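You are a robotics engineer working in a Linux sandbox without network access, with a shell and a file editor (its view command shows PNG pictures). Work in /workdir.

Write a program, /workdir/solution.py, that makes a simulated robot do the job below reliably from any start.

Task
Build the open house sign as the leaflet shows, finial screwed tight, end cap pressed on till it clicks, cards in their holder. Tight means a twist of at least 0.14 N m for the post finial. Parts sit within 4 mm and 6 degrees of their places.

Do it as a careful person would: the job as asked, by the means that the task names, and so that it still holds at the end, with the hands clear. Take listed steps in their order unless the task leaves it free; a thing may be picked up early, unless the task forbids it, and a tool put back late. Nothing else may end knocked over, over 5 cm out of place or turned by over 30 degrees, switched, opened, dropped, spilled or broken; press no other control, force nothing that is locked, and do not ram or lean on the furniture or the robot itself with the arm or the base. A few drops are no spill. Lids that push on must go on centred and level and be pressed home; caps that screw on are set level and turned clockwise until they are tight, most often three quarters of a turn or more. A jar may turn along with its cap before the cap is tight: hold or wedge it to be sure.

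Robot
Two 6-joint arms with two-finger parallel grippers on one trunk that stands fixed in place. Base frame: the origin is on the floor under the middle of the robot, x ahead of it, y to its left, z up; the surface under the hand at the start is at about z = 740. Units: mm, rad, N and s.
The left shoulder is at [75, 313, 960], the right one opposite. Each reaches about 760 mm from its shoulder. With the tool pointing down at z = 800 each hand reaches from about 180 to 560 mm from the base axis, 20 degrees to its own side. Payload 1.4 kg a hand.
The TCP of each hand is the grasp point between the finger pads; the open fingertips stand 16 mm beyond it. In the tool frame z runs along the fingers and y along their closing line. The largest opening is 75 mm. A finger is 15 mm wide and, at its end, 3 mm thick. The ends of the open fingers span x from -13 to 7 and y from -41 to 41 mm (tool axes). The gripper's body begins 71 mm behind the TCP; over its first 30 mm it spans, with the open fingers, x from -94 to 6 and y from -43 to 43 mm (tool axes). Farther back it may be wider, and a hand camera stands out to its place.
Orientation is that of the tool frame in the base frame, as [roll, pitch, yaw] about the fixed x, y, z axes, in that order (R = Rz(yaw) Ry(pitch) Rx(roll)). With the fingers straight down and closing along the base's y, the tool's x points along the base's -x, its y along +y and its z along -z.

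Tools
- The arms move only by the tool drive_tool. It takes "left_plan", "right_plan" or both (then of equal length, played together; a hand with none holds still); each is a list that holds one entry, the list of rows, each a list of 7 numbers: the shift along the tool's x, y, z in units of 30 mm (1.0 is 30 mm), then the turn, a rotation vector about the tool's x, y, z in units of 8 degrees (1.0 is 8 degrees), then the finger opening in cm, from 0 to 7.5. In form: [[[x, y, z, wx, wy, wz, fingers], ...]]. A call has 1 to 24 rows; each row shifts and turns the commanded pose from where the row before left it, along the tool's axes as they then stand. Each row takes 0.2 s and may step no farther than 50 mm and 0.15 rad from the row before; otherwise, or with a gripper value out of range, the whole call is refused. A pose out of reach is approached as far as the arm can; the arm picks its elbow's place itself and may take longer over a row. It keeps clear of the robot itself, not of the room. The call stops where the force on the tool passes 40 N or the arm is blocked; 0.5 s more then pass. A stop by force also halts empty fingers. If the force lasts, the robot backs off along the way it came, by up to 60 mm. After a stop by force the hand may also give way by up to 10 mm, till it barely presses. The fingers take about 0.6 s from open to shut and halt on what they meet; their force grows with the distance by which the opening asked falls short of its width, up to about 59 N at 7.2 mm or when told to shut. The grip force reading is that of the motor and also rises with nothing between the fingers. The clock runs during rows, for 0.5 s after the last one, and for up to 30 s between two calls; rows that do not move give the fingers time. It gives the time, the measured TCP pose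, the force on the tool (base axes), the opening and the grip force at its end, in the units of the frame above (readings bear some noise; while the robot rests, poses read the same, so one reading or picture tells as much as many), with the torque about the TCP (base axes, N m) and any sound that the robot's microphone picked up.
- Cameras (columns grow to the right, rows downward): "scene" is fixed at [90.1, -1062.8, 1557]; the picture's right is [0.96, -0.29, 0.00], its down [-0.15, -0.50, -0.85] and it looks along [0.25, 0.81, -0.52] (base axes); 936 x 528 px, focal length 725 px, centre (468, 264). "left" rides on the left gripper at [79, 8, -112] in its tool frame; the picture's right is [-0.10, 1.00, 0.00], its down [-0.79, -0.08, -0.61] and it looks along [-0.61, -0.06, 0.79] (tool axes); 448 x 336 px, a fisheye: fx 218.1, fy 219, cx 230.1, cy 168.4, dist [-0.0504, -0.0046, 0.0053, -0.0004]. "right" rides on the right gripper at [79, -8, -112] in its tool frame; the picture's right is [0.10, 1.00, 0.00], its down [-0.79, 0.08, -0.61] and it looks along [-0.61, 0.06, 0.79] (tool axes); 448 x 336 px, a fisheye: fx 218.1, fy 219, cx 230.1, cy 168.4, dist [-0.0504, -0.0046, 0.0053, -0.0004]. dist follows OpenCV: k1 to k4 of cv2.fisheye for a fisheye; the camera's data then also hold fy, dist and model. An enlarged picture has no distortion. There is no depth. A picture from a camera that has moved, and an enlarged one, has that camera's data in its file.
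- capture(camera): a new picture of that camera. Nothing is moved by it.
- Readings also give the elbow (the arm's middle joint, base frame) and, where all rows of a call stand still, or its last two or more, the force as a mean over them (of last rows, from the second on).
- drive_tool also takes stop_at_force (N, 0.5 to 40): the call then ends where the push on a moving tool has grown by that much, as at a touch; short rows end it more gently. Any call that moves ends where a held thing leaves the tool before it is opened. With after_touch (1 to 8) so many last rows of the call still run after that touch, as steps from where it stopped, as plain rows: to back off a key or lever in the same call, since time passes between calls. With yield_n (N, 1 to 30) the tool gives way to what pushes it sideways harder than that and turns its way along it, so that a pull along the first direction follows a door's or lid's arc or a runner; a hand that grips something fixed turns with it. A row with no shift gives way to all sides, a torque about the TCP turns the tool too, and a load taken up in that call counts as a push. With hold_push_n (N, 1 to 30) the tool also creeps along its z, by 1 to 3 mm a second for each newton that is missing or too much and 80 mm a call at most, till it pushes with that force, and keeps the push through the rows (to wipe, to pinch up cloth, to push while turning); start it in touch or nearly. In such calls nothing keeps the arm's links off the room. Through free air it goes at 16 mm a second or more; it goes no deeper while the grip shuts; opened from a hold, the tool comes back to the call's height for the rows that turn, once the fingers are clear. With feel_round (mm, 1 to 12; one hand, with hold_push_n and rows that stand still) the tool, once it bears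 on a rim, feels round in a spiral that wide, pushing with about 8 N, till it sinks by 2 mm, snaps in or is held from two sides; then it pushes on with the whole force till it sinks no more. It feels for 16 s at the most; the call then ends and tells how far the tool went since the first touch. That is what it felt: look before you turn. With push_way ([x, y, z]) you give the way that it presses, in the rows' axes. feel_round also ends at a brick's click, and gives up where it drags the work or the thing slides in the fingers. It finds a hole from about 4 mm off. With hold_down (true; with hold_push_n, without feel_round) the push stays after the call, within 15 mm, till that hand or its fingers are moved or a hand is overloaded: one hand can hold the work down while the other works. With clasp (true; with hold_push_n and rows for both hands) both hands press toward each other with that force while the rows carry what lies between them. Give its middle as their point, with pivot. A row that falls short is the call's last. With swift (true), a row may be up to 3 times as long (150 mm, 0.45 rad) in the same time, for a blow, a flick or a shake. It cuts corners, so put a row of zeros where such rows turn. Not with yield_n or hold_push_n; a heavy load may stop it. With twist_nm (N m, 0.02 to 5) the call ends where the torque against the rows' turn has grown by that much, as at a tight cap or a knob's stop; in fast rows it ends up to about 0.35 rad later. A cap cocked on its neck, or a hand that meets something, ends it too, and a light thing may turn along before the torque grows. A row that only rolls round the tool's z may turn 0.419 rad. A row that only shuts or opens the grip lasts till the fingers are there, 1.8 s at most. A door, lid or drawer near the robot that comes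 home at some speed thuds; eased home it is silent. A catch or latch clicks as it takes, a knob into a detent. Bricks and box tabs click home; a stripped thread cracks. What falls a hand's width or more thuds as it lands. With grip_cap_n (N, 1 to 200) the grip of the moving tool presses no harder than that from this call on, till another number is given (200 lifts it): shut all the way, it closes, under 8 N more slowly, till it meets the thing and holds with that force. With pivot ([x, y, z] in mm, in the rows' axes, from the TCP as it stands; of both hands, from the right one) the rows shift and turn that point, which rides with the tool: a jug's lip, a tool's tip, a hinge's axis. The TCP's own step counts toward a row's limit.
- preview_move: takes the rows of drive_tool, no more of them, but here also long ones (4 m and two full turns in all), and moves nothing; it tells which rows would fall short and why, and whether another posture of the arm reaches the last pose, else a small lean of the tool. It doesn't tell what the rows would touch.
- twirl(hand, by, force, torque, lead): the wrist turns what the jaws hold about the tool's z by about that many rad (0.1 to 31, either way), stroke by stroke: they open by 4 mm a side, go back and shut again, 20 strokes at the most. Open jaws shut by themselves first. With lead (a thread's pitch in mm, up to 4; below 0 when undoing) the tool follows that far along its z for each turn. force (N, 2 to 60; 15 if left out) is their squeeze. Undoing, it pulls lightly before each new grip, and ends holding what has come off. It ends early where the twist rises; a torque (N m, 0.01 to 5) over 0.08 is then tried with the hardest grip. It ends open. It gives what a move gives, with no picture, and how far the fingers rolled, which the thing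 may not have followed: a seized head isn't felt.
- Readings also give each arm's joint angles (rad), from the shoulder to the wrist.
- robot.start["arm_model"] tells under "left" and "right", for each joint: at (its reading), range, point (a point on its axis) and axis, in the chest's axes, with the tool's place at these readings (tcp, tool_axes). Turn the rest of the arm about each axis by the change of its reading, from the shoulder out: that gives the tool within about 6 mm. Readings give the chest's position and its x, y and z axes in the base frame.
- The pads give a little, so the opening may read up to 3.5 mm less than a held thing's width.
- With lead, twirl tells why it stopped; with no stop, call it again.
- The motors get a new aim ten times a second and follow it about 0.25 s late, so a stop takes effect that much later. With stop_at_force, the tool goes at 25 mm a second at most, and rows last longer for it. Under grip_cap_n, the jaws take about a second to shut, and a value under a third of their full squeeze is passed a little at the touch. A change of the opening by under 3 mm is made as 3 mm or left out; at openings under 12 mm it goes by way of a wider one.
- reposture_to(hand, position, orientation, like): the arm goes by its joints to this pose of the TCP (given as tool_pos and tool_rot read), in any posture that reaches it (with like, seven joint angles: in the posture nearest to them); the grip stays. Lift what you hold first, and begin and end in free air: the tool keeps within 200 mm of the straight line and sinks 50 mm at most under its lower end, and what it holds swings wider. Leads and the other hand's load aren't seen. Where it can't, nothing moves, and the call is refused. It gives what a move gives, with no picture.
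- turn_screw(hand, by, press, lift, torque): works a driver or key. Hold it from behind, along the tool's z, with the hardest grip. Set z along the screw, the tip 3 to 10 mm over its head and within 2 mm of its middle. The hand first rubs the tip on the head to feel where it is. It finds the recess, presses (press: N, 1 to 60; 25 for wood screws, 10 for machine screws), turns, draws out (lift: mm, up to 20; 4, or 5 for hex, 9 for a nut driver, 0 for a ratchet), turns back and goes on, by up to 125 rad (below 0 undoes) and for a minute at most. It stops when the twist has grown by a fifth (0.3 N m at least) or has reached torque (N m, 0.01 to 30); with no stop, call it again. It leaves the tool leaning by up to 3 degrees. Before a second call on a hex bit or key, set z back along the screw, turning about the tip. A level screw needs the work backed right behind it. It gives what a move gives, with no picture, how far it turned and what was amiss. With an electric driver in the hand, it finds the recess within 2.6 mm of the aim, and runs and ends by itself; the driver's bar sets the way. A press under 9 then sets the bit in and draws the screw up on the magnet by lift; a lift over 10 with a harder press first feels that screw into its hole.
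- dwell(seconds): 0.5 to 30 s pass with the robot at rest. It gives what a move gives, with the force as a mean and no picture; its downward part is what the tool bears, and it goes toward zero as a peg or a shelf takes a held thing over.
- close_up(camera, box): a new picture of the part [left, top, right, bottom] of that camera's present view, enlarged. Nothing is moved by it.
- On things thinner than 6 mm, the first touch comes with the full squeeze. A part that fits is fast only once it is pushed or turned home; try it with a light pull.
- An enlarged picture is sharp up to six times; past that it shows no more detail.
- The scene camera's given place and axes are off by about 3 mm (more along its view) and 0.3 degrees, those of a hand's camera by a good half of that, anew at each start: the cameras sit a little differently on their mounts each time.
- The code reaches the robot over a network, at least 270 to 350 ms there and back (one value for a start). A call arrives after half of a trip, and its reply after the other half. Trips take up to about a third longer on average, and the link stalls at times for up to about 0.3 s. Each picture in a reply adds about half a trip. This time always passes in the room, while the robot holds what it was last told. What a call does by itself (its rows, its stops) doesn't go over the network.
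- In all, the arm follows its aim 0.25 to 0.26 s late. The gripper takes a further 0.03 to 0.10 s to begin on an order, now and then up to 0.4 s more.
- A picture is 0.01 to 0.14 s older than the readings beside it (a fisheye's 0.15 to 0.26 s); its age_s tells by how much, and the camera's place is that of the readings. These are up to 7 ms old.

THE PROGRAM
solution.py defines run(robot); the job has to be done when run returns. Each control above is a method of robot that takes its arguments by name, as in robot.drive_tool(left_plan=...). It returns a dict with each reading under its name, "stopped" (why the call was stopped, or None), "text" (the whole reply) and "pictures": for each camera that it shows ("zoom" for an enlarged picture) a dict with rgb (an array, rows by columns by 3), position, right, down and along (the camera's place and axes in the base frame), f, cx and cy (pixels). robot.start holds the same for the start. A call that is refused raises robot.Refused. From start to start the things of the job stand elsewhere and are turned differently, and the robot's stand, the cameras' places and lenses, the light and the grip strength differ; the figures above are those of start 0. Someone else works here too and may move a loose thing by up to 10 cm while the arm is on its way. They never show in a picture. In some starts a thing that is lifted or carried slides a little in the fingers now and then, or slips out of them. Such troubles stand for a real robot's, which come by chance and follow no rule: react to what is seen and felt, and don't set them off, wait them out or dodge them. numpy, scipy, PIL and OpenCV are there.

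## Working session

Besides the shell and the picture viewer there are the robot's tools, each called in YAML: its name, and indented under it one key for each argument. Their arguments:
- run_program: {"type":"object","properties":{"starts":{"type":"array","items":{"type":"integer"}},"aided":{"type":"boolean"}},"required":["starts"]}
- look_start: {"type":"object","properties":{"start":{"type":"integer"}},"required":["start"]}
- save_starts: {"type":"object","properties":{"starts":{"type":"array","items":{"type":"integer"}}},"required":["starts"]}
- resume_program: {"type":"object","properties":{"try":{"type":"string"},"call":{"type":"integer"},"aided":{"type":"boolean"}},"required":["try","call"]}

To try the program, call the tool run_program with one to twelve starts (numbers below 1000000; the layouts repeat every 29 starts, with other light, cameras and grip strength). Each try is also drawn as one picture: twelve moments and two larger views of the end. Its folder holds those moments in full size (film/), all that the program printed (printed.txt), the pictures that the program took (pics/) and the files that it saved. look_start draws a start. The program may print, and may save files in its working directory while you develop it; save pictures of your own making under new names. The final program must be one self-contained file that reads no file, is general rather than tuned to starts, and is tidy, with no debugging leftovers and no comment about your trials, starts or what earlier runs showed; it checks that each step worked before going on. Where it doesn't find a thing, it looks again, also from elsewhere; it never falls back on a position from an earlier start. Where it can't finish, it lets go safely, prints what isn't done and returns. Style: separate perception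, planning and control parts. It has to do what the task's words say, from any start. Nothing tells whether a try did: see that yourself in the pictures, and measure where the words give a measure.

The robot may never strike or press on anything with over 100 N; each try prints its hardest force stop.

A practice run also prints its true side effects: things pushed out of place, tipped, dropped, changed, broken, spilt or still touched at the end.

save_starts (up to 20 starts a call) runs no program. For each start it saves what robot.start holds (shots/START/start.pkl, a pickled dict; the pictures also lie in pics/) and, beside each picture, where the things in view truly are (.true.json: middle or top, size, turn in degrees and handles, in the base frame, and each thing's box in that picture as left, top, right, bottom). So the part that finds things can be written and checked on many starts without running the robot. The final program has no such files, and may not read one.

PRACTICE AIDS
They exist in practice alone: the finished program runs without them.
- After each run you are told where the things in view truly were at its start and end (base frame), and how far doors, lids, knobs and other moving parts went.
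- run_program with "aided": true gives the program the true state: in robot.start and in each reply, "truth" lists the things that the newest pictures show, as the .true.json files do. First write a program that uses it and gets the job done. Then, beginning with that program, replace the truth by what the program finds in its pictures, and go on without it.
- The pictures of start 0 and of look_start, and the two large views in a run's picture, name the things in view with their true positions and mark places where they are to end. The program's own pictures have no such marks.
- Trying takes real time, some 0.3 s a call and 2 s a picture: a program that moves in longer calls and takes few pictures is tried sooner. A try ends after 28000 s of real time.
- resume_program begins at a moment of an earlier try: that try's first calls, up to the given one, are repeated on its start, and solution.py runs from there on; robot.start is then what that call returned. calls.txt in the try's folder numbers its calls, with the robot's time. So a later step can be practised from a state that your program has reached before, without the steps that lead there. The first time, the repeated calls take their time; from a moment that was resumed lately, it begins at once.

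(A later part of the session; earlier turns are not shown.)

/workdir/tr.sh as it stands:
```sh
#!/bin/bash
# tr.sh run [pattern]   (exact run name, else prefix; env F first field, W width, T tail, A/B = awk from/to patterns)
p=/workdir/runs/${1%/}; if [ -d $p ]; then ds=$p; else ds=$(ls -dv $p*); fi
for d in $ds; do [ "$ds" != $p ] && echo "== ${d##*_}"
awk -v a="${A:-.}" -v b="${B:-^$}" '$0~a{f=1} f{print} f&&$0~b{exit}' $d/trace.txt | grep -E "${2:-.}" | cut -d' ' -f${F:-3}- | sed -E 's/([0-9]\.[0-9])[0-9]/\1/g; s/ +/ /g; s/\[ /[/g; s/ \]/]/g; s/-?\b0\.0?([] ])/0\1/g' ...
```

```bash
cd /workdir; for r in 96 154; do echo == $r; F=1 W=130 ./tr.sh 052_start$r 'MOVE|BASE|TROUBLE|slide |PLACED' | cut -d' ' -f1,3- | uniq -f1 | head -60; done
```

```text
== 96
51 BASE [-21. 0 -6.]
51 MOVE cap take right 20.1 staging
64 MOVE cap set down right 12.3 staging
77 MOVE holder shove None inf 2.0 staging
77 MOVE post take right 10.7 
91 MOVE post hand over right 8.5 
110 MOVE post place left 0 
142 PLACED post 0.1 0.5 0.4
142 MOVE holder shove None inf 2.0 staging
142 MOVE arm take right 10.6 
157 MOVE arm hand over right 7.9 
178 MOVE arm place left 0.2 
236 PLACED arm -0.6 2.1 0.9
236 MOVE holder shove None inf 2.0 staging
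250 slide [-19.8 -0.1 -5.9] [-9.2 -4.3 -1.5 0.1 0.2 -3.5] [3.1, -4.7, 1.9] [-0.1, -0.1, 0.8] 27.6 off 4mm 0deg
252 slide [-10.8 3.1 -1.8] [5.5 -4.5 -2.9 0 0.3 1.4] [5.2, -3.7, 1.7] [-0.1, -0.2, 0.8] 27.6 off 5mm 0deg
254 slide [-5.2 4.6 0.6] [13.2 -4.9 -3.8 -0.2 0.6 3.7] [6.3, -4.7, 2.0] [-0.2, -0.3, 0.8] 27.6 off 5mm 0deg
256 slide [-2.5 5.3 1.6] [17.4 -6.1 -4.6 -0.3 0.9 4.6] [10.4, -1.4, 2.0] [-0.3, -0.3, 0.8] 27.6 off 6mm 0deg
258 slide [-1.6 5.3 1.9] [20.4 -6.9 -5.3 -0.4 1.1 4.5] [10.8, -2.9, 2.2] [-0.3, -0.3, 0.7] 27.6 off 7mm 0deg
284 MOVE peg take right 18.7 
300 MOVE peg set down right 15.0 
312 MOVE peg take left 9.4 
326 MOVE peg place left 4.1 
365 PLACED peg -0.1 0.3 0.3
371 MOVE panel take left 10.8 
387 MOVE panel hand over left 10.3 
408 MOVE panel place right 3.1 
501 MOVE panel reseat right 3.7 -7.5 2.0 1.3
537 PLACED panel 0.7 0.6 0.8
537 MOVE cap take right 5.0 
552 MOVE cap place right 1.2 
613 PLACED cap 0 0 0.4
619 MOVE rider take left 15.7 
635 MOVE rider hand over left 11.8 
656 MOVE rider place right 3.3 
722 PLACED rider 0 1.2 0.5
729 MOVE finial take right 5.4 
745 MOVE finial place right 1.9 
783 PLACED finial 6.1 0.1 0.3
992 MOVE arm reseat right 4.3 2.8 2.2 1.4
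1019 PLACED arm 0.1 2.0 1.4
1019 MOVE panel reseat right 3.5 3.9 0.1 0.5
1053 PLACED panel 0.3 0.6 0.5
1053 MOVE holder shove None inf 2.0 
1053 TROUBLE no way is found to bring the holder to its place
1073 MOVE holder shove None inf 2.0 
1073 TROUBLE no way is found to bring the holder to its place
1091 PLACED rider 1.7 1.7 2.2
1095 MOVE rider reseat right 1.1 5.2 2.7 1.5
1124 PLACED rider 0.1 0.4 0.4
1129 MOVE holder shove None inf 2.0 
1129 TROUBLE no way is found to bring the holder to its place
1150 MOVE holder shove None inf 2.0 
1150 TROUBLE no way is found to bring the holder to its place
1177 MOVE holder shove None inf 2.0 
1177 TROUBLE no way is found to bring the holder to its place
1195 PLACED panel -0.4 3.0 1.2
1195 MOVE holder shove None inf 2.0 
1195 TROUBLE no way is found to bring the holder to its place
1212 MOVE holder shove None inf 2.0 
== 154
49 BASE [-21. 0 -6.]
49 MOVE holder shove None inf 2.0 staging
49 MOVE post take right 10.6 
65 MOVE post hand over right 8.5 
83 MOVE post place left 0 
116 PLACED post -0.2 0.4 0.3
116 MOVE holder shove None inf 2.0 staging
116 MOVE arm take right 10.5 
132 MOVE arm hand over right 7.5 
152 MOVE arm place left 0.1 
197 PLACED arm -0.2 1.9 1.2
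197 MOVE holder shove None inf 2.0 staging
211 slide [-19.8 0.9 -5.7] [-8.1 -6.2 -1.7 0 0 -3.4] [3.7, -5.0, 0.4] [-0.0, -0.2, 0.9] 27.5 off 9mm 1deg
213 slide [-8.4 5.8 -0.5] [7.1 -5.5 -2.3 -0.3 0.2 1.9] [3.3, -6.8, -0.2] [-0.0, -0.3, 0.8] 27.5 off 9mm 1deg
215 slide [-3.6 7.2 1.3] [13.3 -5.5 -3.7 -0.4 0.7 3.9] [4.5, -6.8, 1.8] [-0.1, -0.4, 0.7] 27.5 off 10mm 0deg
217 slide [-0.2 7.7 2.5] [17.5 -6.4 -4.7 -0.3 0.8 4.9] [10.6, -2.9, 2.5] [-0.3, -0.3, 0.5] 27.5 off 10mm 0deg
219 slide [0.5 7.9 2.7] [19.4 -7.2 -5.6 0 1.0 4.3] [8.7, -7.1, 1.7] [-0.2, -0.4, 0.5] 27.5 off 10mm 0deg
221 slide [0.7 8.1 2.8] [20.2 -8.3 -6.2 0 1.3 4.1] [7.0, -6.8, 2.6] [-0.1, -0.2, 0.3] 27.5 off 10mm 0deg
223 slide [1.2 8.4 2.2] [22.1 -8.7 -7.0 0.1 1.4 3.7] [7.9, -6.2, 2.4] [-0.2, -0.2, 0] 27.5 off 12mm 0deg
225 slide [0.9 8.4 2.2] [22.3 -8.9 -6.8 0.3 1.3 3.5] [5.4, -10.9, 2.7] [-0.0, -0.2, 0.2] 27.5 off 11mm 0deg
227 slide [0 4.2 1.0] [23.2 -12.5 -8.3 0.7 1.1 2.4] [3.3, -14.0, 2.3] [-0.0, -0.2, 0.1] 27.5 off 12mm 1deg
249 MOVE peg take right 17.4 
262 MOVE peg set down right 13.8 
276 MOVE peg take left 7.6 
293 MOVE peg place left 2.0 
343 PLACED peg -0.4 0 0.4
348 MOVE panel take left 10.6 
364 MOVE panel hand over left 10.1 
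385 MOVE panel place right 3.0 
483 PLACED panel -2.0 0 0.4
483 MOVE cap take right 11.0 
497 MOVE cap place right 4.0 
550 PLACED cap 0 0.1 0.2
555 MOVE panel reseat right 3.4 -2.7 0.3 0.4
588 PLACED panel 1.5 0.1 0.5
588 MOVE rider take left 15.3 
603 MOVE rider hand over left 11.8 
623 MOVE rider place right 2.9 
655 PLACED rider 0 0.9 0.4
660 MOVE finial take right 5.4 
677 MOVE finial place right 1.9 
680 TROUBLE a move was stopped: stopped in row 7 (right hand): the held thing left the tool; the commanded pose is now the m
717 MOVE finial take right 17.2 
732 MOVE finial set down right 14.1 
741 TROUBLE the right hand met something
771 MOVE finial take left 9.0 
788 MOVE finial place left 6.5 
820 PLACED finial 6.2 0.2 0.4
1017 MOVE holder sidestep None 23.6 2.0 
1032 slide [-12.2 -27.3 -3.8] [-10.8 -22.3 3.1 -1.6 0.2 -4.7] [-5.1, 15.4, 3.3] [-0.9, 0.0, -0.7] 28.1 off 8mm 1deg
1034 slide [-11.2 -8.7 -4.6] [-9. -4.1 1.4 -1.3 0.6 -4.0] [-3.0, 14.9, 2.1] [-0.6, 0.0, 0] 27.8 off 8mm 0deg
1036 slide [-10.0 -5.1 -4.6] [-5.9 0 2.0 -1.4 0.6 -3.2] [3.1, 10.5, 0.3] [-0.6, -0.1, 0.3] 27.5 off 8mm 0deg
1038 slide [-8.0 0.6 -3.4] [-2.5 5.3 0.5 -1.0 0.8 -0.8] [0.9, 9.7, -1.0] [-0.6, -0.1, 0.7] 27.5 off 9mm 0deg
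1040 slide [-8.0 1.1 -3.] [-1.1 4.9 1.5 -0.8 1.1 0.7] [6.2, 4.4, -3.5] [-0.5, -0.2, 1.0] 27.5 off 8mm 0deg
1042 slide [-3.6 5.9 -1.] [5.8 9.0 -0.6 -0.3 1.3 4.2] [8.4, 4.1, -3.7] [-0.4, -0.2, 1.0] 27.8 off 8mm 0deg
1044 slide [3.7 9.4 1.2] [13.1 10.8 -0.5 0 1.4 6.9] [10.7, -1.6, -5.3] [-0.1, 0.0, 1.2] 27.8 off 8mm 0deg
1046 slide [9.0 10.4 3.3] [16.6 10.0 -1.3 0.2 1.3 8.6] [9.6, -3.6, -6.5] [-0.1, -0.4, 1.1] 27.8 off 9mm 1deg
1048 slide [10.9 9.9 3.9] [18.5 8.6 -1.4 0.4 1.0 9.0] [8.6, -5.1, -5.9] [0.0, -0.4, 0.8] 27.8 off 8mm 0deg
1050 slide [11. 9.8 4.0] [16.6 6.2 -1.2 0.4 0.9 8.6] [8.5, -4.7, -7.5] [0.0, -0.5, 0.6] 27.8 off 8mm 0deg
1065 MOVE holder take left 40.6 
```

```bash
cd /workdir && cat src/55_grasp.py
```

```text
# ======================================================================================
# Planning: grasps, and the way of a part from where it lies to its seat
# ======================================================================================

APPROACH = 40.0   # the hand comes up to a grasp, and leaves it, along its fingers from this far
LIFT = 25.0       # a part is lifted off, and set down from, this high
STANDOFF = 15.0   # a part is lined up this far before its first touch
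RUN_UP = 8.0      # and a shoving fingertip this far
OPEN_TO_TAKE, OPEN_TO_LEAVE = 14.0, 9.0


@dataclass
class Grasps:
    """Tool poses in a part's frame, each with the part's width between the fingers and a cost."""

    tools: np.ndarray
    widths: np.ndarray
    costs: np.ndarray

    def __getitem__(self, which):
        which = np.atleast_1d(which)
        return Grasps(self.tools[which], self.widths[which], self.costs[which])

    def __len__(self):
        return len(self.tools)

    def repeated(self, turns):
        return Grasps((turns[:, None] @ self.tools).reshape(-1, 4, 4), np.tile(self.widths, len(turns)),
                      np.tile(self.costs, len(turns)))

    def choice(self, more_costs, count):
        """Indices of up to so many cheap and unlike grasps."""
        costs, chosen = self.costs + more_costs, []
        while len(chosen) < count and np.isfinite(costs).any():
            chosen.append(costs.argmin())
            unlike = (self.tools - self.tools[chosen[-1]]) / (0.4, 0.4, 0.4, 25)
            costs = costs + 2 * np.exp(-(unlike ** 2).sum((1, 2)))
            costs[chosen[-1]] = np.inf
        return np.array(chosen, int)


@dataclass
class Move:
    """What is to be done next for a part: 'take', 'shove', 'sidestep', 'place', 'hand over' or 'set down'."""

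    kind: str
    cost: float
    part: np.ndarray = None  # the part's pose; of a sidestep, the base's
    side: str = None         # the hand that takes it
    grasp: Grasps = None
    gap: float = None
    tool: np.ndarray = None  # of a shove: the tool's pose at the first touch, and its step from there
    step: np.ndarray = None


@functools.cache
def grasps_of(name):
    part, rows = PARTS[name], []
    space = Space([(part.shape, pose())])
    for middle, line, width, cost in part.pinches:
        across = np.cross(line, Y if line[0] else X)
        for side, depth in itertools.product((1, -1), (0, 5, 9)):
            along = rot(np.arange(0, 360, 10)[:, None] * DEG * line) @ across
            axes = np.stack(np.broadcast_arrays(np.cross(side * line, along), side * line, along), -1)
            tools = pose(middle - depth * along, axes)
            rows += [(tool, width, cost + (depth / 8) ** 2 + 3 * np.exp(-clear))
                     for tool, clear in zip(tools, space.of_hand(tools, width + OPEN_TO_TAKE)) if clear > 0]
    return Grasps(*map(np.array, zip(*rows)))


def reach_cost(room):
    return np.where(room > 0, 6 * np.exp(-np.abs(room) / 0.1), np.inf)


def sweep_costs(arm, space, widths, stations, slack=0.0):
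    """The costs of passing stations, each (array of tool poses, opening beyond the width); inf if barred."""
    shape = stations[0][0].shape[:-2]
    widths = np.broadcast_to(widths, shape).ravel()
    alive, room, clear, last = np.arange(len(widths)), np.inf, AMPLE, None
    for tools, extra in stations:
        tools = tools.reshape(-1, 4, 4)[alive]
        q, room_here = arm.solve(tools)
        room = np.minimum(room, room_here) * (1 if last is None else np.abs(q - last).max(1) < 1.2)
        clear = np.where(room > 0, clear, -1.0)
        for width in np.unique(widths[alive]):
            which = (clear > 0) & (widths[alive] == width)
            clear[which] = np.minimum(clear[which], space.of_hand(tools[which], min(width + extra, WIDEST)) + slack)
        clear[clear > 0] = np.minimum(clear[clear > 0], space.of_limbs(arm.frames(q[clear > 0])) + slack)
        alive, room, last, clear = (values[clear > 0] for values in (alive, room, q, clear))
    costs = np.full(len(widths), np.inf)
    swaying = np.min([space.of_hand(tools.reshape(-1, 4, 4)[alive], 20, 0.17) for tools, _ in stations[::3]], 0)
    costs[alive] = reach_cost(room) + 4 * np.exp(-clear / 2) + 0.25 * np.maximum(-swaying, 0)
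    if arm.shunned:
        q = arm.solve(stations[0][0].reshape(-1, 4, 4)[alive])[0]
        costs[alive] += 3 * np.exp(-(norm(q[:, None] - arm.shunned) / 0.45) ** 2).sum(1) ** 2
    return costs.reshape(shape)


def strain_costs(arm, tools, way):
    """Grows with the levers at which a push along a way acts on the soft wrist joints."""
    frames = arm.frames(arm.solve(tools)[0])
    levers = [dot(np.cross((tools - frames[j])[..., :3, 3], way), frames[j][..., :3, arm.AXES[j]]) for j in (3, 4, 5)]
    return norm(np.stack(levers, -1)) / 20


def wedge_costs(arm, tools, point, way):
    """Grows with the sideways force that the arm's bending makes of a drag at a point; it may jam a sliding part."""
    force = np.linalg.inv(arm.compliance(arm.solve(tools)[0], point) + 0.15 * np.eye(3)) @ way
    return 6 * (norm(np.cross(force, way)) / (force @ way)) ** 2


def plan_hold(name, arms, scenes, more_costs, slack=0.0):
    """The grasp of a part on the sign that suits all scenes (poses of things); more_costs rates grasps for an arm."""
    grasps, moves = grasps_of(name).repeated(PARTS[name].turns[:None if PARTS[name].round else 1]), [Move("take", np.inf)]
    for side, arm in arms.items():
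        costs = more_costs(arm, grasps)
        for poses in scenes:
            stations = [(poses[name] @ grasps.tools @ pose(-step * Z), OPEN_TO_TAKE) for step in (0, APPROACH / 2, APPROACH)]
            costs = costs + sweep_costs(arm, Space(surroundings(poses, name)), grasps.widths, stations, slack)
        k = costs.argmin()
        moves.append(Move("take", costs[k], scenes[0][name], side, grasps[k], grasps.widths[k] + OPEN_TO_TAKE))
    return cheapest(moves)


def plan_brace(arms, poses, point, way):
    """The grasp of the post that best takes up a push."""
    def strain(arm, grasps):
        tools = poses["post"] @ grasps.tools
        return strain_costs(arm, tools, way) + norm(np.cross(tools[:, :3, 3] - point, way)) / 12

    moves = {slack: plan_hold("post", arms, [poses], strain, slack) for slack in (0, 2, 4)}
    return moves[min(moves, key=lambda slack: moves[slack].cost + 3 * slack)]


def plan_regrasp(name, arms, poses):
    """The grasp by which a part that is near its seat is best brought home."""
    def strain(arm, grasps):
        return grasps.costs + (name == "cap") * strain_costs(arm, poses[name] @ grasps.tools, way)

    host = poses[PARTS[name].host]
    way = host[:3, :3] @ PARTS[name].way
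    home = shifted(poses[name], way * (way @ (host @ PARTS[name].seat - poses[name])[:3, 3]))
    return plan_hold(name, arms, [poses, {**poses, name: home}], strain, slack=1.5)


def plan_stroke(name, arms, poses):
    """The grasp from which a hand can turn an upright round part farthest clockwise, and that angle."""
    grasps, step, best = grasps_of(name), 10 * DEG, (Move("take", np.inf), 0.0)
    grasps = grasps[grasps.costs < 1.5]
    parts = poses[name] @ pose(axes=axis_turns(2, -step * np.arange(36)))
    tools = parts[:, None] @ grasps.tools
    for side, arm in arms.items():
        stations = [(tools @ pose(-back * Z), OPEN_TO_TAKE) for back in (0, APPROACH)]
        costs, q = sweep_costs(arm, Space(surroundings(poses, name)), grasps.widths, stations), arm.solve(tools)[0]
        costs[np.abs(q - np.roll(q, 1, 0)).max(-1) > 0.4] = np.inf
        for count in range(1, 16):
            costs = np.maximum(costs, np.roll(costs, -1, 0))
            total = costs + 2 * grasps.costs + 40 / count
            at, k = np.unravel_index(total.argmin(), total.shape)
            if total[at, k] < best[0].cost:
                best = Move("take", total[at, k], parts[at], side, grasps[k], grasps.widths[k] + OPEN_TO_TAKE), count * step
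    return best


class Routes:
    """The ways by which the hands can bring one part to its seat, among things at given poses."""

    CHANGE_COST = 6.0
    TRIED = 40

    def __init__(self, name, arms, poses, crowd=(), slack=0.0):
        """The part is not set down among the crowd; slack is taken off the usual margins."""
        self.name, self.part, self.arms, self.poses, self.slack = name, PARTS[name], arms, poses, slack
        self.space = Space(surroundings(poses, name))
        self.neighbours = Space([thing for thing in (*surroundings(poses, name), *crowd) if thing is not TABLE])
        self.onward = functools.cache(self.onward)
        self.depots = functools.cache(self.depots)

    def among(self, poses):
        """The like routes, with things at other poses."""
        return Routes(self.name, self.arms, poses, slack=self.slack)

    def inland(self, spots):
        """How far spots are from the table's open edges."""
        x, y, _ = apply(inv(self.poses["bench"]), spots).T
        return np.minimum(TABLE_FRONT + y, TABLE_END - np.abs(x))

    def taking(self, side, grasps, parts, slack=0.0):
        """The costs (poses by grasps) of taking the part from, or setting it down at, given poses."""
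        tools = parts[..., None, :, :] @ grasps.tools
        stations = [(tools, OPEN_TO_TAKE), (tools @ pose(-APPROACH * Z), OPEN_TO_TAKE), (shifted(tools, LIFT * Z), 0)]
        return sweep_costs(self.arms[side], self.space, grasps.widths, stations, self.slack + slack)

    def takes(self, side, skewed):
        """For each grasp, the best move that takes the part from where it is.

        In a skewed grasp the fingers come askew, and the part turns into line as they shut. Only at a
        thin wall may they lean far.
        """
        grasps, at = grasps_of(self.name), self.poses[self.name]
        middle = apply(at, self.part.shape.middle)
        outward = np.cross(unit((middle - self.arms[side].origin) * (1, 1, 0)), Z)
        in_rack = apply(at, self.part.shape.vertices)[:, 2].min() > TABLE_TOP + 2.5
        skews = [(0, 0)]
        if skewed and (in_rack or self.part.round):
            skews += [(0, 4)] if in_rack else [(0, 8), (0, 16)]
        elif skewed:
            skews = [*itertools.product((0, -15, 15, -30, 30, -42, 42), (0, 8))]
            skews += [(0, lean) for lean in range(20, 46, 3)] * (self.name == "holder")
        moves, whole = [Move("take", np.inf)] * len(grasps), Space(surroundings(self.poses))
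        for yaw, lean in skews:
            parts = turned(turned(at, yaw * DEG * Z, middle), lean * DEG * outward, middle) @ self.part.turns
            tools = parts[:, None] @ grasps.tools
            pivot = (0, 0, lean / 4 if lean < 20 else 12, 1)
            tools[..., :3, 3] += (((at @ self.part.turns)[:, None] @ grasps.tools - tools) @ pivot)[..., :3]
            extra = OPEN_TO_TAKE + abs(yaw) + (lean if lean < 20 else 6)
            stations = [(tools, extra), (tools @ pose(-APPROACH * Z), extra), (shifted(tools, LIFT * Z), extra)]
            space = whole if yaw or lean >= 20 else self.space
            costs = sweep_costs(self.arms[side], space, grasps.widths, stations, self.slack) + abs(yaw) / 6 + lean / 3
            costs[:, np.where(grasps.widths > 6, lean >= 20, yaw != 0 or lean == 8)] = np.inf
            for k, turn in enumerate(costs.argmin(0)):
                if costs[turn, k] < moves[k].cost:
                    moves[k] = Move("take", costs[turn, k], tools[turn, k] @ inv(grasps.tools[k]), side, grasps[k],
                                    min(grasps.widths[k] + extra, WIDEST))
        return moves

    def places(self, side, grasps, slack=0.0):
        host = self.poses[self.part.host]
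        back = -host[:3, :3] @ self.part.way
        seats = host @ self.part.seat @ self.part.turns
        tools = shifted(seats, self.part.spare * back)[:, None] @ grasps.tools
        way_in = np.linspace(self.part.travel + STANDOFF - self.part.spare, 0, 2 + int(self.part.travel / 40))
        stations = [(shifted(tools, step * back), 0) for step in way_in]
        stations += [(tools @ pose(-step * Z), OPEN_TO_LEAVE) for step in (0, APPROACH / 3, APPROACH)]
        costs = sweep_costs(self.arms[side], self.space, grasps.widths, stations, self.slack + slack)
        nose, eyes = apply(seats[0], self.part.noses[0]), (tools @ (*CAMERA_SPOT, 1))[..., :3]
        if back[2] > 0.9:  # the hand's own camera should look down into the mouth
            costs += 8 * np.maximum(0.35 - unit(eyes - nose)[..., 2], 0)
            costs += 6 * is_hidden(nose + (self.part.travel + 8) * back, eyes, surroundings(self.poses, self.name))
        if self.name == "cap":
            costs += strain_costs(self.arms[side], tools, back)
        if self.name == "panel":
            costs += wedge_costs(self.arms[side], tools, nose, back)
        return [Move("place", costs[turn, k], seats[turn]) for k, turn in enumerate(costs.argmin(0))]

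    def hand_overs(self, side, grasps, changes):
        other = OTHER[side]
        takers = self.onward(other, changes)
        takers = takers[takers.choice(0, self.TRIED)]
        random = np.random.default_rng(0)
        parts = pose(random.uniform((330, -90, 900), (440, 90, 1080), (900, 3)),
                     Rotation.random(900, random).as_matrix()) @ pose(-self.part.shape.middle)
        parts = parts[self.space.clearance(parts, part_skin(self.name)) >= AMPLE]
        risks = 8 * np.exp(-self.inland(apply(parts, [self.part.shape.middle])[:, 0]) / 45)

        def meeting_costs(hand, held):
            tools = parts[:, None] @ held.tools
            stations = [(tools @ pose(-step * Z), 2 * OPEN_TO_TAKE) for step in (0, APPROACH)]
            return sweep_costs(self.arms[hand], self.space, held.widths, stations, -15)

        giving, taking, moves = meeting_costs(side, grasps), meeting_costs(other, takers) + takers.costs, []
        for k, tool in enumerate(grasps.tools):
            giver = Space(hand_bodies(tool, grasps.widths[k]) + hand_bodies(tool, grasps.widths[k] + OPEN_TO_TAKE)[:2])
            clear = np.full(len(takers), AMPLE)
            for width, extra in itertools.product(np.unique(takers.widths), (0, OPEN_TO_TAKE)):
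                which = takers.widths == width
                clear[which] = np.minimum(clear[which], giver.of_hand(takers.tools[which], min(width + extra, WIDEST)))
            costs = (giving[:, k] + risks)[:, None] + taking + np.where(clear > 2, 6 * np.exp(-np.abs(clear) / 5), np.inf)
            moves.append(self.first_free_meeting(side, grasps[k], takers, parts, costs, len(grasps) == 1))
        return moves

    def first_free_meeting(self, side, grasp, takers, parts, costs, at_hand):
        """The cheapest of the meetings (poses by takers) at which the two arms keep clear of each other.

        If the meeting is at hand, the taker's whole way to it is looked for.
        """
        giver, taker = self.arms[side], self.arms[OTHER[side]]
        for at in np.argsort(costs.min(1, initial=np.inf))[:16 if at_hand else 6]:
            if not np.isfinite(costs[at]).any():
                break
            k = costs[at].argmin()
            bodies = giver.bodies(giver.solve(parts[at] @ grasp.tools[0])[0], grasp.widths[0])
            q = taker.solve(parts[at] @ takers.tools[k] @ pose(np.outer((0, -APPROACH), Z)))[0]
            if min(*Space(bodies).of_limbs(taker.frames(q)), *Space(bodies[:len(LIMBS)]).of_arm(taker, q, WIDEST)) > 12:
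                things = bodies + surroundings({**self.poses, self.name: parts[at]})
                if not at_hand or find_path(taker, Space(things), WIDEST, None, PARKED[OTHER[side]], q[1], 2):
                    return Move("hand over", costs[at, k] + self.CHANGE_COST, parts[at], OTHER[side], takers[k],
                                min(takers.widths[k] + OPEN_TO_TAKE, WIDEST))
        return Move("hand over", np.inf)

    def free_poses(self, lying):
        """Slides and turns of a pose to the roomiest spots of the table, and the room there."""
        spots = np.array([(x, y, 0) for x in range(260, 570, 25) for y in range(-300, 301, 25)])
        spots = spots[self.inland(spots) > 85]
        parts = pose(spots[:, None], rot(np.arange(0, 360, 20)[:, None] * DEG * Z)) @ lying
        clear = self.neighbours.clearance(parts.reshape(-1, 4, 4), part_skin(self.name), 20.0).reshape(parts.shape[:2])
        merit, chosen = np.median(clear, 1) - 0.06 * norm(spots - (340, 0, 0)), []
        for _ in range(6):
            chosen.append(merit.argmax())
            merit[norm(spots - spots[chosen[-1]]) < 70] = -np.inf
        return parts[chosen][clear[chosen] > 0], clear[chosen][clear[chosen] > 0]

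    def forms(self, grasps, rest):
        """Those equal forms of grasps that keep the hand off the table at a resting part, and the grasp of each."""
        forms = grasps.repeated(self.part.turns[:1 if abs(rest[2, 2]) > 0.99 else None])
        free = np.flatnonzero(Space([TABLE]).of_hand(resting(self.name, rest) @ forms.tools, 40) > -self.slack - 2)
        return forms[free], free % len(grasps)

    def depots(self, way, changes):
        """Free poses on the table in one of the part's rests, each with the cost of getting from there to the seat."""
        rest = self.part.rests[way]
        parts, clear = self.free_poses(resting(self.name, rest))
        costs = np.full(len(parts), np.inf)
        for side in SIDES:
            takers = self.forms(self.onward(side, changes), rest)[0]
            takers = takers[Space([TABLE]).of_hand(resting(self.name, rest) @ takers.tools, 40) > 0.5]
            takers = takers[takers.choice(0, self.TRIED)]
            costs = np.minimum(costs, (self.taking(side, takers, parts) + takers.costs).min(1, initial=np.inf))
        costs += self.part.steady[way] + 2 - 2 * clear / AMPLE
        return parts[np.isfinite(costs)], costs[np.isfinite(costs)]

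    def set_downs_at(self, side, grasps, rest, parts, onward, slack):
        (forms, owners), moves = self.forms(grasps, rest), [Move("set down", np.inf)] * len(grasps)
        costs = self.taking(side, forms, parts, slack).T + onward + self.CHANGE_COST
        for tool, k, row in zip(forms.tools, owners, costs):
            if row.min(initial=np.inf) < moves[k].cost:
                moves[k] = Move("set down", row.min(), parts[row.argmin()] @ tool @ inv(grasps.tools[k]))
        return moves

    def set_downs(self, side, grasps, changes, slack=0.0):
        options = [self.set_downs_at(side, grasps, self.part.rests[way], *self.depots(way, changes), slack)
                   for way in range(len(self.part.steady))]
        return [cheapest(moves) for moves in zip(*options)]

    def any_set_down(self, side, grasp):
        """A move that lays the part anywhere on the table, if need be with the fingers straight down."""
        for rest in (*self.part.rests[not self.part.steady:], INVERTED @ grasp.tools[0, :3, :3].T):
            move = self.set_downs_at(side, grasp, rest, self.free_poses(resting(self.name, rest))[0], 0, 2.0)[0]
            if np.isfinite(move.cost):
                break
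        return move

    def from_hand(self, side, grasps, changes, slack=0.0):
        """For each grasp, the best next move, with at most so many changes of grasp to come."""
        options = [self.places(side, grasps, slack)]
        if changes and len(grasps) and not self.part.round:
            options.append(self.hand_overs(side, grasps, changes - 1))
        if changes and len(grasps) and self.part.steady:
            options.append(self.set_downs(side, grasps, changes - 1, slack))
        return [cheapest(moves) for moves in zip(*options)]

    def onward(self, side, changes):
        """The grasps from which a hand gets the part to its seat, with their whole costs."""
        grasps = grasps_of(self.name)
        if changes:
            grasps = grasps[grasps.choice(0, 2 * self.TRIED)]
        costs = grasps.costs + [move.cost for move in self.from_hand(side, grasps, changes)]
        return Grasps(grasps.tools, grasps.widths, costs)[np.isfinite(costs)]

    def best_take(self, sequel, skewed, count=None):
        """The best move that takes the part up; sequel gives the moves that would follow grasps."""
        grasps, moves = grasps_of(self.name), [Move("take", np.inf)]
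        for side in SIDES:
            takes = self.takes(side, skewed)
            costs = np.array([move.cost for move in takes])
            chosen = grasps.choice(costs, count) if count else np.flatnonzero(np.isfinite(costs))
            if len(chosen):
                moves += [replace(takes[k], cost=costs[k] + grasps.costs[k] + then.cost)
                          for k, then in zip(chosen, sequel(side, grasps[chosen]))]
        return cheapest(moves)

    def pushed(self, spot, step):
        """Where the part comes to lie when a fingertip shoves one spot of it by a step."""
        at, gyration = self.poses[self.name], 0.62 * self.part.shape.radius
        for k in range(10):
            middle = apply(at, self.part.shape.middle)
            lever = np.cross(Z, spot + k * step / 10 - middle) / gyration
            slide = np.linalg.solve(np.eye(3) + np.outer(lever, lever), step / 10)
            at = shifted(turned(at, lever @ slide / gyration * Z, middle), slide)
        return at

    def shoves(self):
        """Moves by which shut fingers may shove the lying part along, low down on its sides."""
        at, whole = self.poses[self.name], Space(surroundings(self.poses))
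        points = apply(at, self.part.shape.vertices)
        ahead = unit(min(at[:3, :3].T, key=lambda axis: abs(axis[2])) * (1, 1, 0))
        for quarter, share, length in itertools.product(range(4), (0.12, 0.5, 0.88), (20, 40)):
            way = rot(quarter * np.pi / 2 * Z) @ ahead
            axes = np.c_[way, np.cross(way, Z), -Z]
            low, high = (points @ axes).min(0), (points @ axes).max(0)
            spot = axes @ (low[0], low[1] + share * (high[1] - low[1]), high[2] - min(6, (high[2] - low[2]) / 2))
            leans = np.array([axes @ rot(yaw * DEG * Z) @ rot(lean * DEG * Y) @ rot(roll * DEG * Z) for yaw in range(-150, 181, 30)
                              for lean in (0, 20, 35, 50) for roll in (0, 90, -90)])
            tips = corners((-5, -3, FINGERTIP), (6, 3, FINGERTIP)) @ np.swapaxes(leans, 1, 2) @ axes
            tools = pose(spot - np.c_[tips[..., 0].max(1), tips[..., 1].mean(1), tips[..., 2].max(1)] @ axes.T, leans)
            starts = shifted(tools, -RUN_UP * way)
            for side, arm in self.arms.items():
                costs = (sweep_costs(arm, whole, 0, [(starts, 0), (shifted(starts, APPROACH * Z), 0)])
                         + sweep_costs(arm, self.space, 0, [(starts, 0), (shifted(tools, length * way), 0)]))
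                if np.isfinite(costs).any():
                    yield Move("shove", costs.min(), self.pushed(spot, length * way), side, tool=tools[costs.argmin()], step=length * way)

    def best_shove(self):
        """The shove after which the part is best taken; failing that, the one that brings a far part nearest."""
        def stretch(side, at):
            return norm((apply(at, self.part.shape.middle) - self.arms[side].origin)[:2])

        moves = [Move("shove", np.inf)]
        for move in self.shoves():
            if self.neighbours.clearance(move.part[None], part_skin(self.name))[0] > 2:
                then = self.among({**self.poses, self.name: move.part})
                far, gain = stretch(move.side, move.part), stretch(move.side, self.poses[self.name]) - stretch(move.side, move.part)
                onward = min(cheapest(then.takes(move.side, True)).cost, 80 - gain if far > 480 and gain > 10 else np.inf)
                moves.append(replace(move, cost=move.cost / 3 + onward))
        return cheapest(moves)

    def best_sidestep(self, built):
        """A slide of the base, for a while, after which what is built of the sign no longer bars the routes."""
        poses, options = self.poses, []
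        sunk = shifted(poses[self.name], -8 * Z)[None]
        on_base = Space([(PARTS["base"].shape, poses["base"])]).clearance(sunk, part_skin(self.name))[0] < -3
        for step in (*50 * circle(12), *85 * circle(12)) if "post" in built and not on_base else ():
            goal = shifted(poses["base"], step)
            if self.inland(goal[:3, 3]) > 160 and not in_way_of_base(poses, goal, built):
                then = self.among(slid(poses, goal, built))
                options.append((min(cheapest(then.takes(side, True)).cost for side in SIDES) + 6 + norm(step) / 25, then))
        for cost, then in sorted(options, key=lambda option: option[0])[:4]:
            if np.isfinite(cost) and np.isfinite(then.first_move().cost + plan_slide(self.arms, poses, then.poses["base"], built).cost):
                return Move("sidestep", cost, then.poses["base"])
        return Move("sidestep", np.inf)

    def last_resort(self, built):
        """A move after which a part can be taken that now can't."""
        return cheapest([self.best_shove(), self.best_sidestep(built)])

    def first_move(self):
        best = Move("take", np.inf)
        for changes, skewed, enough in ((0, False, 7), (0, True, 10), (1, False, 15), (1, True, 22), (2, True, 0)):
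            take = self.best_take(functools.partial(self.from_hand, changes=changes), skewed, changes and self.TRIED)
            best = cheapest([best, take])
            if best.cost < enough:
                break
        return best

    def next_move(self, side, grasp):
        best = Move("place", np.inf)
        for changes in range(3):
            best = cheapest([best, *self.from_hand(side, grasp, changes, slack=2.0)])
            if best.cost < 8 + 14 * changes:
                break
        return best


def cheapest(moves):
    return min(moves, key=lambda move: move.cost)


# ======================================================================================
# Planning: looking ahead to later steps
# ======================================================================================

STEPS = ("post", "arm", "peg", "panel", "cap", "rider", "finial", "holder", "cards")


class Staging(Routes):
    """The ways to bring a part to a spot from which later routes lead on."""

    RASH = 40  # a way that costs more is likely to leave the part worse off

    def __init__(self, later, poses):
        super().__init__(later.name, later.arms, poses, slack=later.slack)
        self.later, self.depots = later, later.depots

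    def among(self, poses):
        return Staging(self.later, poses)

    def from_hand(self, side, grasps, changes, slack=0.0):
        return self.set_downs(side, grasps, changes // 2, slack)

    def first_move(self):
        move = self.best_take(functools.partial(self.from_hand, changes=0), True, self.TRIED)
        return move if move.cost < self.RASH else Move("take", np.inf)


def slid(poses, goal, riding):
    """Where things will be once the base has been slid to a goal with the parts that ride on it."""
    return {**poses, **{name: goal @ inv(poses["base"]) @ poses[name] for name in ("base", *riding)}}


def foreseen(poses, base, name):
    """Where things will be when a part's turn comes, with the base at a given pose."""
    poses = {**poses, "base": base}
    for earlier in STEPS[:STEPS.index(name)]:
        poses[earlier] = poses[PARTS[earlier].host] @ PARTS[earlier].seat
    return poses


def in_way_of_base(poses, goal, riding=STEPS[:2]):
    """The things that the base would meet on its way to a goal, once some parts ride on it."""
    track = np.array([between(poses["base"], goal, share) for share in (0, 0.5, 1)])
    gaps = {name: Space([(PARTS[name].shape, at)]).clearance(track, part_skin("base")) for name, at in poses.items()}
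    return {name for name, gap in gaps.items() if gap.min() < min(10, gap[0] - 1)} - {"base", *riding}


def seat_costs(arms, poses, base):
    """The costs of reaching those seats that are hard to reach, with the base at a given pose."""
    fixtures = {name: at for name, at in poses.items() if not PARTS[name].host}
    routes = (Routes(name, arms, foreseen(fixtures, base, name)) for name in ("peg", "panel", "rider", "holder", "cards"))
    return np.array([min(each.onward(side, 0).costs.min(initial=40) for side in SIDES) for each in routes])


def is_handy(arms, poses):
    return seat_costs(arms, poses, poses["base"]).max() < 9.5


def plan_base(arms, poses):
    """A pose of the base, close to where it is, at which the hands reach all the later seats."""
    def option(pull, yaw):
        for aside in (0, -12, 12):
            goal = nudged(poses["base"], np.r_[-pull, aside, 0, 0, 0, yaw * DEG])
            met = in_way_of_base(poses, goal)
            if all(PARTS[name].host and name not in RACK_SLOTS for name in met):
                return goal, seat_costs(arms, poses, goal).sum() + 5 * len(met) + pull / 20 + abs(yaw) / 6
        return None, 200

    if is_handy(arms, poses):
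        return poses["base"]
    goals, costs = zip(*(option(pull, yaw) for pull in (0, 21, 42) for yaw in range(-18, 22, 3)))
    costs = ndimage.convolve1d(np.reshape(costs, (3, -1)), (0.2, 0.6, 0.2), mode="nearest")
    return goals[costs.argmin()] if costs.min() < min(seat_costs(arms, poses, poses["base"]).sum(), 120) else poses["base"]


def plan_slide(arms, poses, goal, riding):
    """The grasp, low on the post, by which the base is best slid to a goal."""
    return plan_hold("post", arms, [poses, slid(poses, goal, riding)], lambda arm, grasps: grasps.tools[:, 2, 3] / 10)
```

```bash
cd /workdir && cat exp/cp.py | head -50; ls runs/052_start96/cp_* | head -12 | tr '\n' ' '; for r in 048_start9 048_start67 049_start38 050_start38 051_start38; do [ -d runs/$r ] && { echo == $r; F=1 W=130 ./tr.sh $r 'MOVE holder|BASE|TROUBLE|END' | cut -d' ' -f1,3- | uniq -f1 | head -14; }; done; sed -n 1,162p src/15_parts.py | grep -n -iE -A7 'def holder|"holder"|def base|"base"' | cut -c1-170 | head -70
```

```text
import sys,pickle,glob,re,os; sys.path.insert(0,'/workdir')
import solution as S
from solution import *
class R0:
    class Refused(Exception): pass
def load(run,call):
    return restore(Worker,R0(),f'/workdir/runs/{run}/cp_{call}.pkl')
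import json
from PIL import Image
def pic(run,call):
    calls=[int(l.split()[0]) for l in open(f'/workdir/runs/{run}/calls.txt') if 'capture' in l or 'close_up' in l]
    fs=sorted(glob.glob(f'/workdir/runs/{run}/pics/*.png'),key=lambda f:int(os.path.basename(f).split('_')[0]))
    f=fs[len(fs)-len(calls)+calls.index(call)]
    return {**json.load(open(f[:-3]+'json')),'rgb':np.array(Image.open(f).convert('RGB'))}
def show(B,views,names,out='/workdir/v/a.png',sc=.6):
    cv2.imwrite(out,cv2.resize(np.hstack([overlay(B,v,names) for v in views])[...,::-1],None,fx=sc,fy=sc,interpolation=cv2.INTER_AREA))
def views_at(w,run,call,cams):
    return [w.eyes.view_of(c,Picture(pic(run,call+k),np.median(w.eyes.tones[c],0))) for k,c in enumerate(cams)]
def last_views(w,run,call):
    kinds={int(l.split()[0]):l.split()[3] for l in open(f'/workdir/runs/{run}/calls.txt') if l.split()[0].isdigit()}
    out=[]
    while kinds[call] in('capture','close_up'):
        d=pic(run,call); c=min(('scene',*SIDES),key=lambda c:norm(w.belief[c+' camera'][:3,3]-d['position']))
        out.insert(0,w.eyes.view_of(c,Picture(d,np.median(w.eyes.tones[c],0)))); call-=1
    return out
def pose_arms(w,run,calls):
    """sets the joints from whole pictures: calls={side:call}"""
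    st=S.DEV['start']
    for side,c in calls.items():
        arm=Kinematics(side,st); mount=inv(arm.tool(arm.angles(st[f'{side}_joint angles'])))@camera_pose(st['pictures'][side])
        w.belief.q[side]=arm.solve(camera_pose(pic(run,c))@inv(mount))[0]; w.belief.gap[side]=75; w.belief.put(side,pose(),spread(1.5,.4),side+' arm')
    w.belief.follow_joints()
def case(run,n):
    w=load(run,min(int(f.split('_')[-1][:-4]) for f in glob.glob(f'/workdir/runs/{run}/cp_*')))
    name,b,vs=pickle.load(open(f'/workdir/runs/{run}/case_{n}.pkl','rb')); views=[]
    for s,f in b.pop('arms').items(): w.belief.arms[s].flaws=f
    vars(w.belief).update(b)
    for c,d in vs:
        p=Picture.__new__(Picture); vars(p).update(d,rgb=cv2.imdecode(d['rgb'],1).astype('f4')); views.append(w.eyes.view_of(c.split()[0],p))
    return w,name,views
runs/052_start96/cp_1019.pkl runs/052_start96/cp_1053.pkl runs/052_start96/cp_1073.pkl runs/052_start96/cp_1095.pkl runs/052_start96/cp_110.pkl runs/052_start96/cp_112.pkl runs/052_start96/cp_1129.pkl runs/052_start96/cp_1150.pkl runs/052_start96/cp_1177.pkl runs/052_start96/cp_1195.pkl runs/052_start96/cp_1212.pkl runs/052_start96/cp_142.pkl == 048_start67
48 BASE [-21. 0 -6.]
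48 MOVE holder take left 45.7 2.0 staging
58 TROUBLE the left hand met something
82 MOVE holder take left 46.7 2.0 staging
100 MOVE holder set down left 12.2 staging
347 TROUBLE the post is out of its seat, with other parts on it
412 TROUBLE the peg isn't where it should lie
886 TROUBLE the rider has slid in the hand
1048 TROUBLE a move was stopped: stopped in row 7 (right hand): the held thing left the tool; the commanded pose is now the 
1326 MOVE holder take left 4.2 
1343 MOVE holder place left 1.6 
1479 END undone [] true po+0 ar+1.3 pa+1.1 ri+1.7z929
== 051_start38
48 BASE [-21. 0 -6.]
48 MOVE holder take left 47.7 2.0 staging
61 TROUBLE the fingers shut to 0 mm on the holder
92 MOVE holder shove None inf 2.0 staging
92 TROUBLE no way is found to bring the holder to its place
273 MOVE holder shove None inf 2.0 staging
273 TROUBLE no way is found to bring the holder to its place
293 MOVE holder shove None inf 2.0 staging
293 TROUBLE no way is found to bring the holder to its place
567 TROUBLE the cap isn't where it should lie
640 TROUBLE the post can't be held
1004 END undone ['panel', 'cap', 'rider', 'finial', 'holder', 'cards'] true po+1.2 ar+0.8 pa+3.0
75:        "base": Part(base, BROWN, 1),
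76-        "bench": Part(bench, ANY, 1),  # the wall behind the table and the counter beside it, from where the base first lies
77-        "rack": Part(rack, TAN, 1),
78-        "leaflet": Part(leaflet, ANY, 1, yaws=(-180, -45)),
79-        "post": Part(post, WHITE, 2, (ON_END, ON_SIDE),
80-                     [((0, 0, z), line, 28, abs(z - 90) / 20) for z in (25, 80, 100, 120, 140, 185) for line in (X, Y)]
81-                     + [((0, 0, 160), Y, 28, 3.5)],
82:                     "base", pose((-85, 25, 12)), -Z, 44, corner=(14, 14, 0)),
83-        "arm": Part(arm, WHITE, 1, (UPRIGHT, ON_SIDE, ON_SIDE.T, INVERTED),
84-                    [((x, 0, -14), line, width, abs(x - 55) / 30) for x in (20, 45, 70, 95, 120, 145, 170)
85-                     for line, width in ((Y, 16), (Z, 28))],
86-                    "post", pose((14, 0, 172.3)), -X, 56, [(-56, 0, -11)], (0, 8, 11)),
87-        "peg": Part(peg, BRASS, 24, (UPRIGHT, rot(X * 81 * DEG), INVERTED),
88-                    [((x, 0, 33 + abs(x) / 2), Y, 16, abs(x) / 2) for x in (-2, 0, 2)] + [((0, 0, 8), Y, 7.7, 1)],
89-                    "arm", pose((-39.5, 0, -26)), -Z, 26, steady=(5, 0), spare=10),
--
106:        "holder": Part(holder, TAN, 2, (UPRIGHT, ON_SIDE, INVERTED),
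107-                       [((x, 0, 16), Y, 26, abs(x) / 60) for x in (-36, -18, 0, 18, 36)]
108-                       + [((x, 0, 14), Z, 28, 1) for x in (-36, 0, 36)]
109-                       + [((x, y, 28), Y, 5.5, 12) for x in (-20, 20) for y in (-10.25, 10.25)],
110:                       "base", pose((-60, -39, 17)), -Z, 5, corner=(49, 13, 0), bite=2.5),
111-        "cards": Part(cards, WHITE, 2, (UPRIGHT, ON_SIDE),
112-                      [((x, 0, 38), Y, 13, abs(x) / 60) for x in (-32, -16, 0, 16, 32)]
113-                      + [((x, y, 25.5), Z, 51, 6) for x in (-25, 25) for y in (-3.5, 3.5)],
114:                      "holder", pose((0, 0, 4)), -Z, 24, corner=(44.5, 6.5, 0)),
115-    }
116-
117-
118-PARTS = make_parts()
119-# How far each part may shift and turn in its seat, in its own axes.
120-PLAY = {"post": spread(0.2, 0.6), "arm": spread((1, 0.2, 0.2), 0.6), "peg": spread(0.2, 1),
121-        "panel": spread((2.5, 2, 0.2), (1.2, 0.2, 0.6)), "cap": spread(0.1, 0.3), "rider": spread((1, 0.2, 0.2), (3, 0.3, 0.3)),
122:        "finial": spread(0.1, 0.3), "holder": spread(0.4, 0.4), "cards": spread(0.6, (2, 0.3, 0.7))}
123-# Patches with print or an opening, which tell apart poses that have the same outline.
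124-MARKS = {"post": [((x, -12, 146), (x, 12, 177)) for x in (-14, 14)],
125-         "arm": [((45, -6, 0), (128, 6, 0)), ((-47, -6, 0), (-32, 6, 0))],
126-         "rider": [((-35, y, 20), (35, y, 27.5)) for y in (-2.5, 2.5)],
127:         "holder": [((-43, -11, 28), (43, 11, 28))],
128-         "cards": [((-38, y, 29), (38, y, 46)) for y in (-6.5, 6.5)],
129-         "cap": []}
130-RACK_SLOTS = {"panel": pose((0, 41.5, 4)), "rider": pose((-26, 0, 8))}
131-TABLE = (Shape().solid(corners((-400, -1500, 0), (1500, 1500, TABLE_TOP)), GREEN), pose())
132-
133-
134-def is_same_place(name, one, other, mm, degrees):
```

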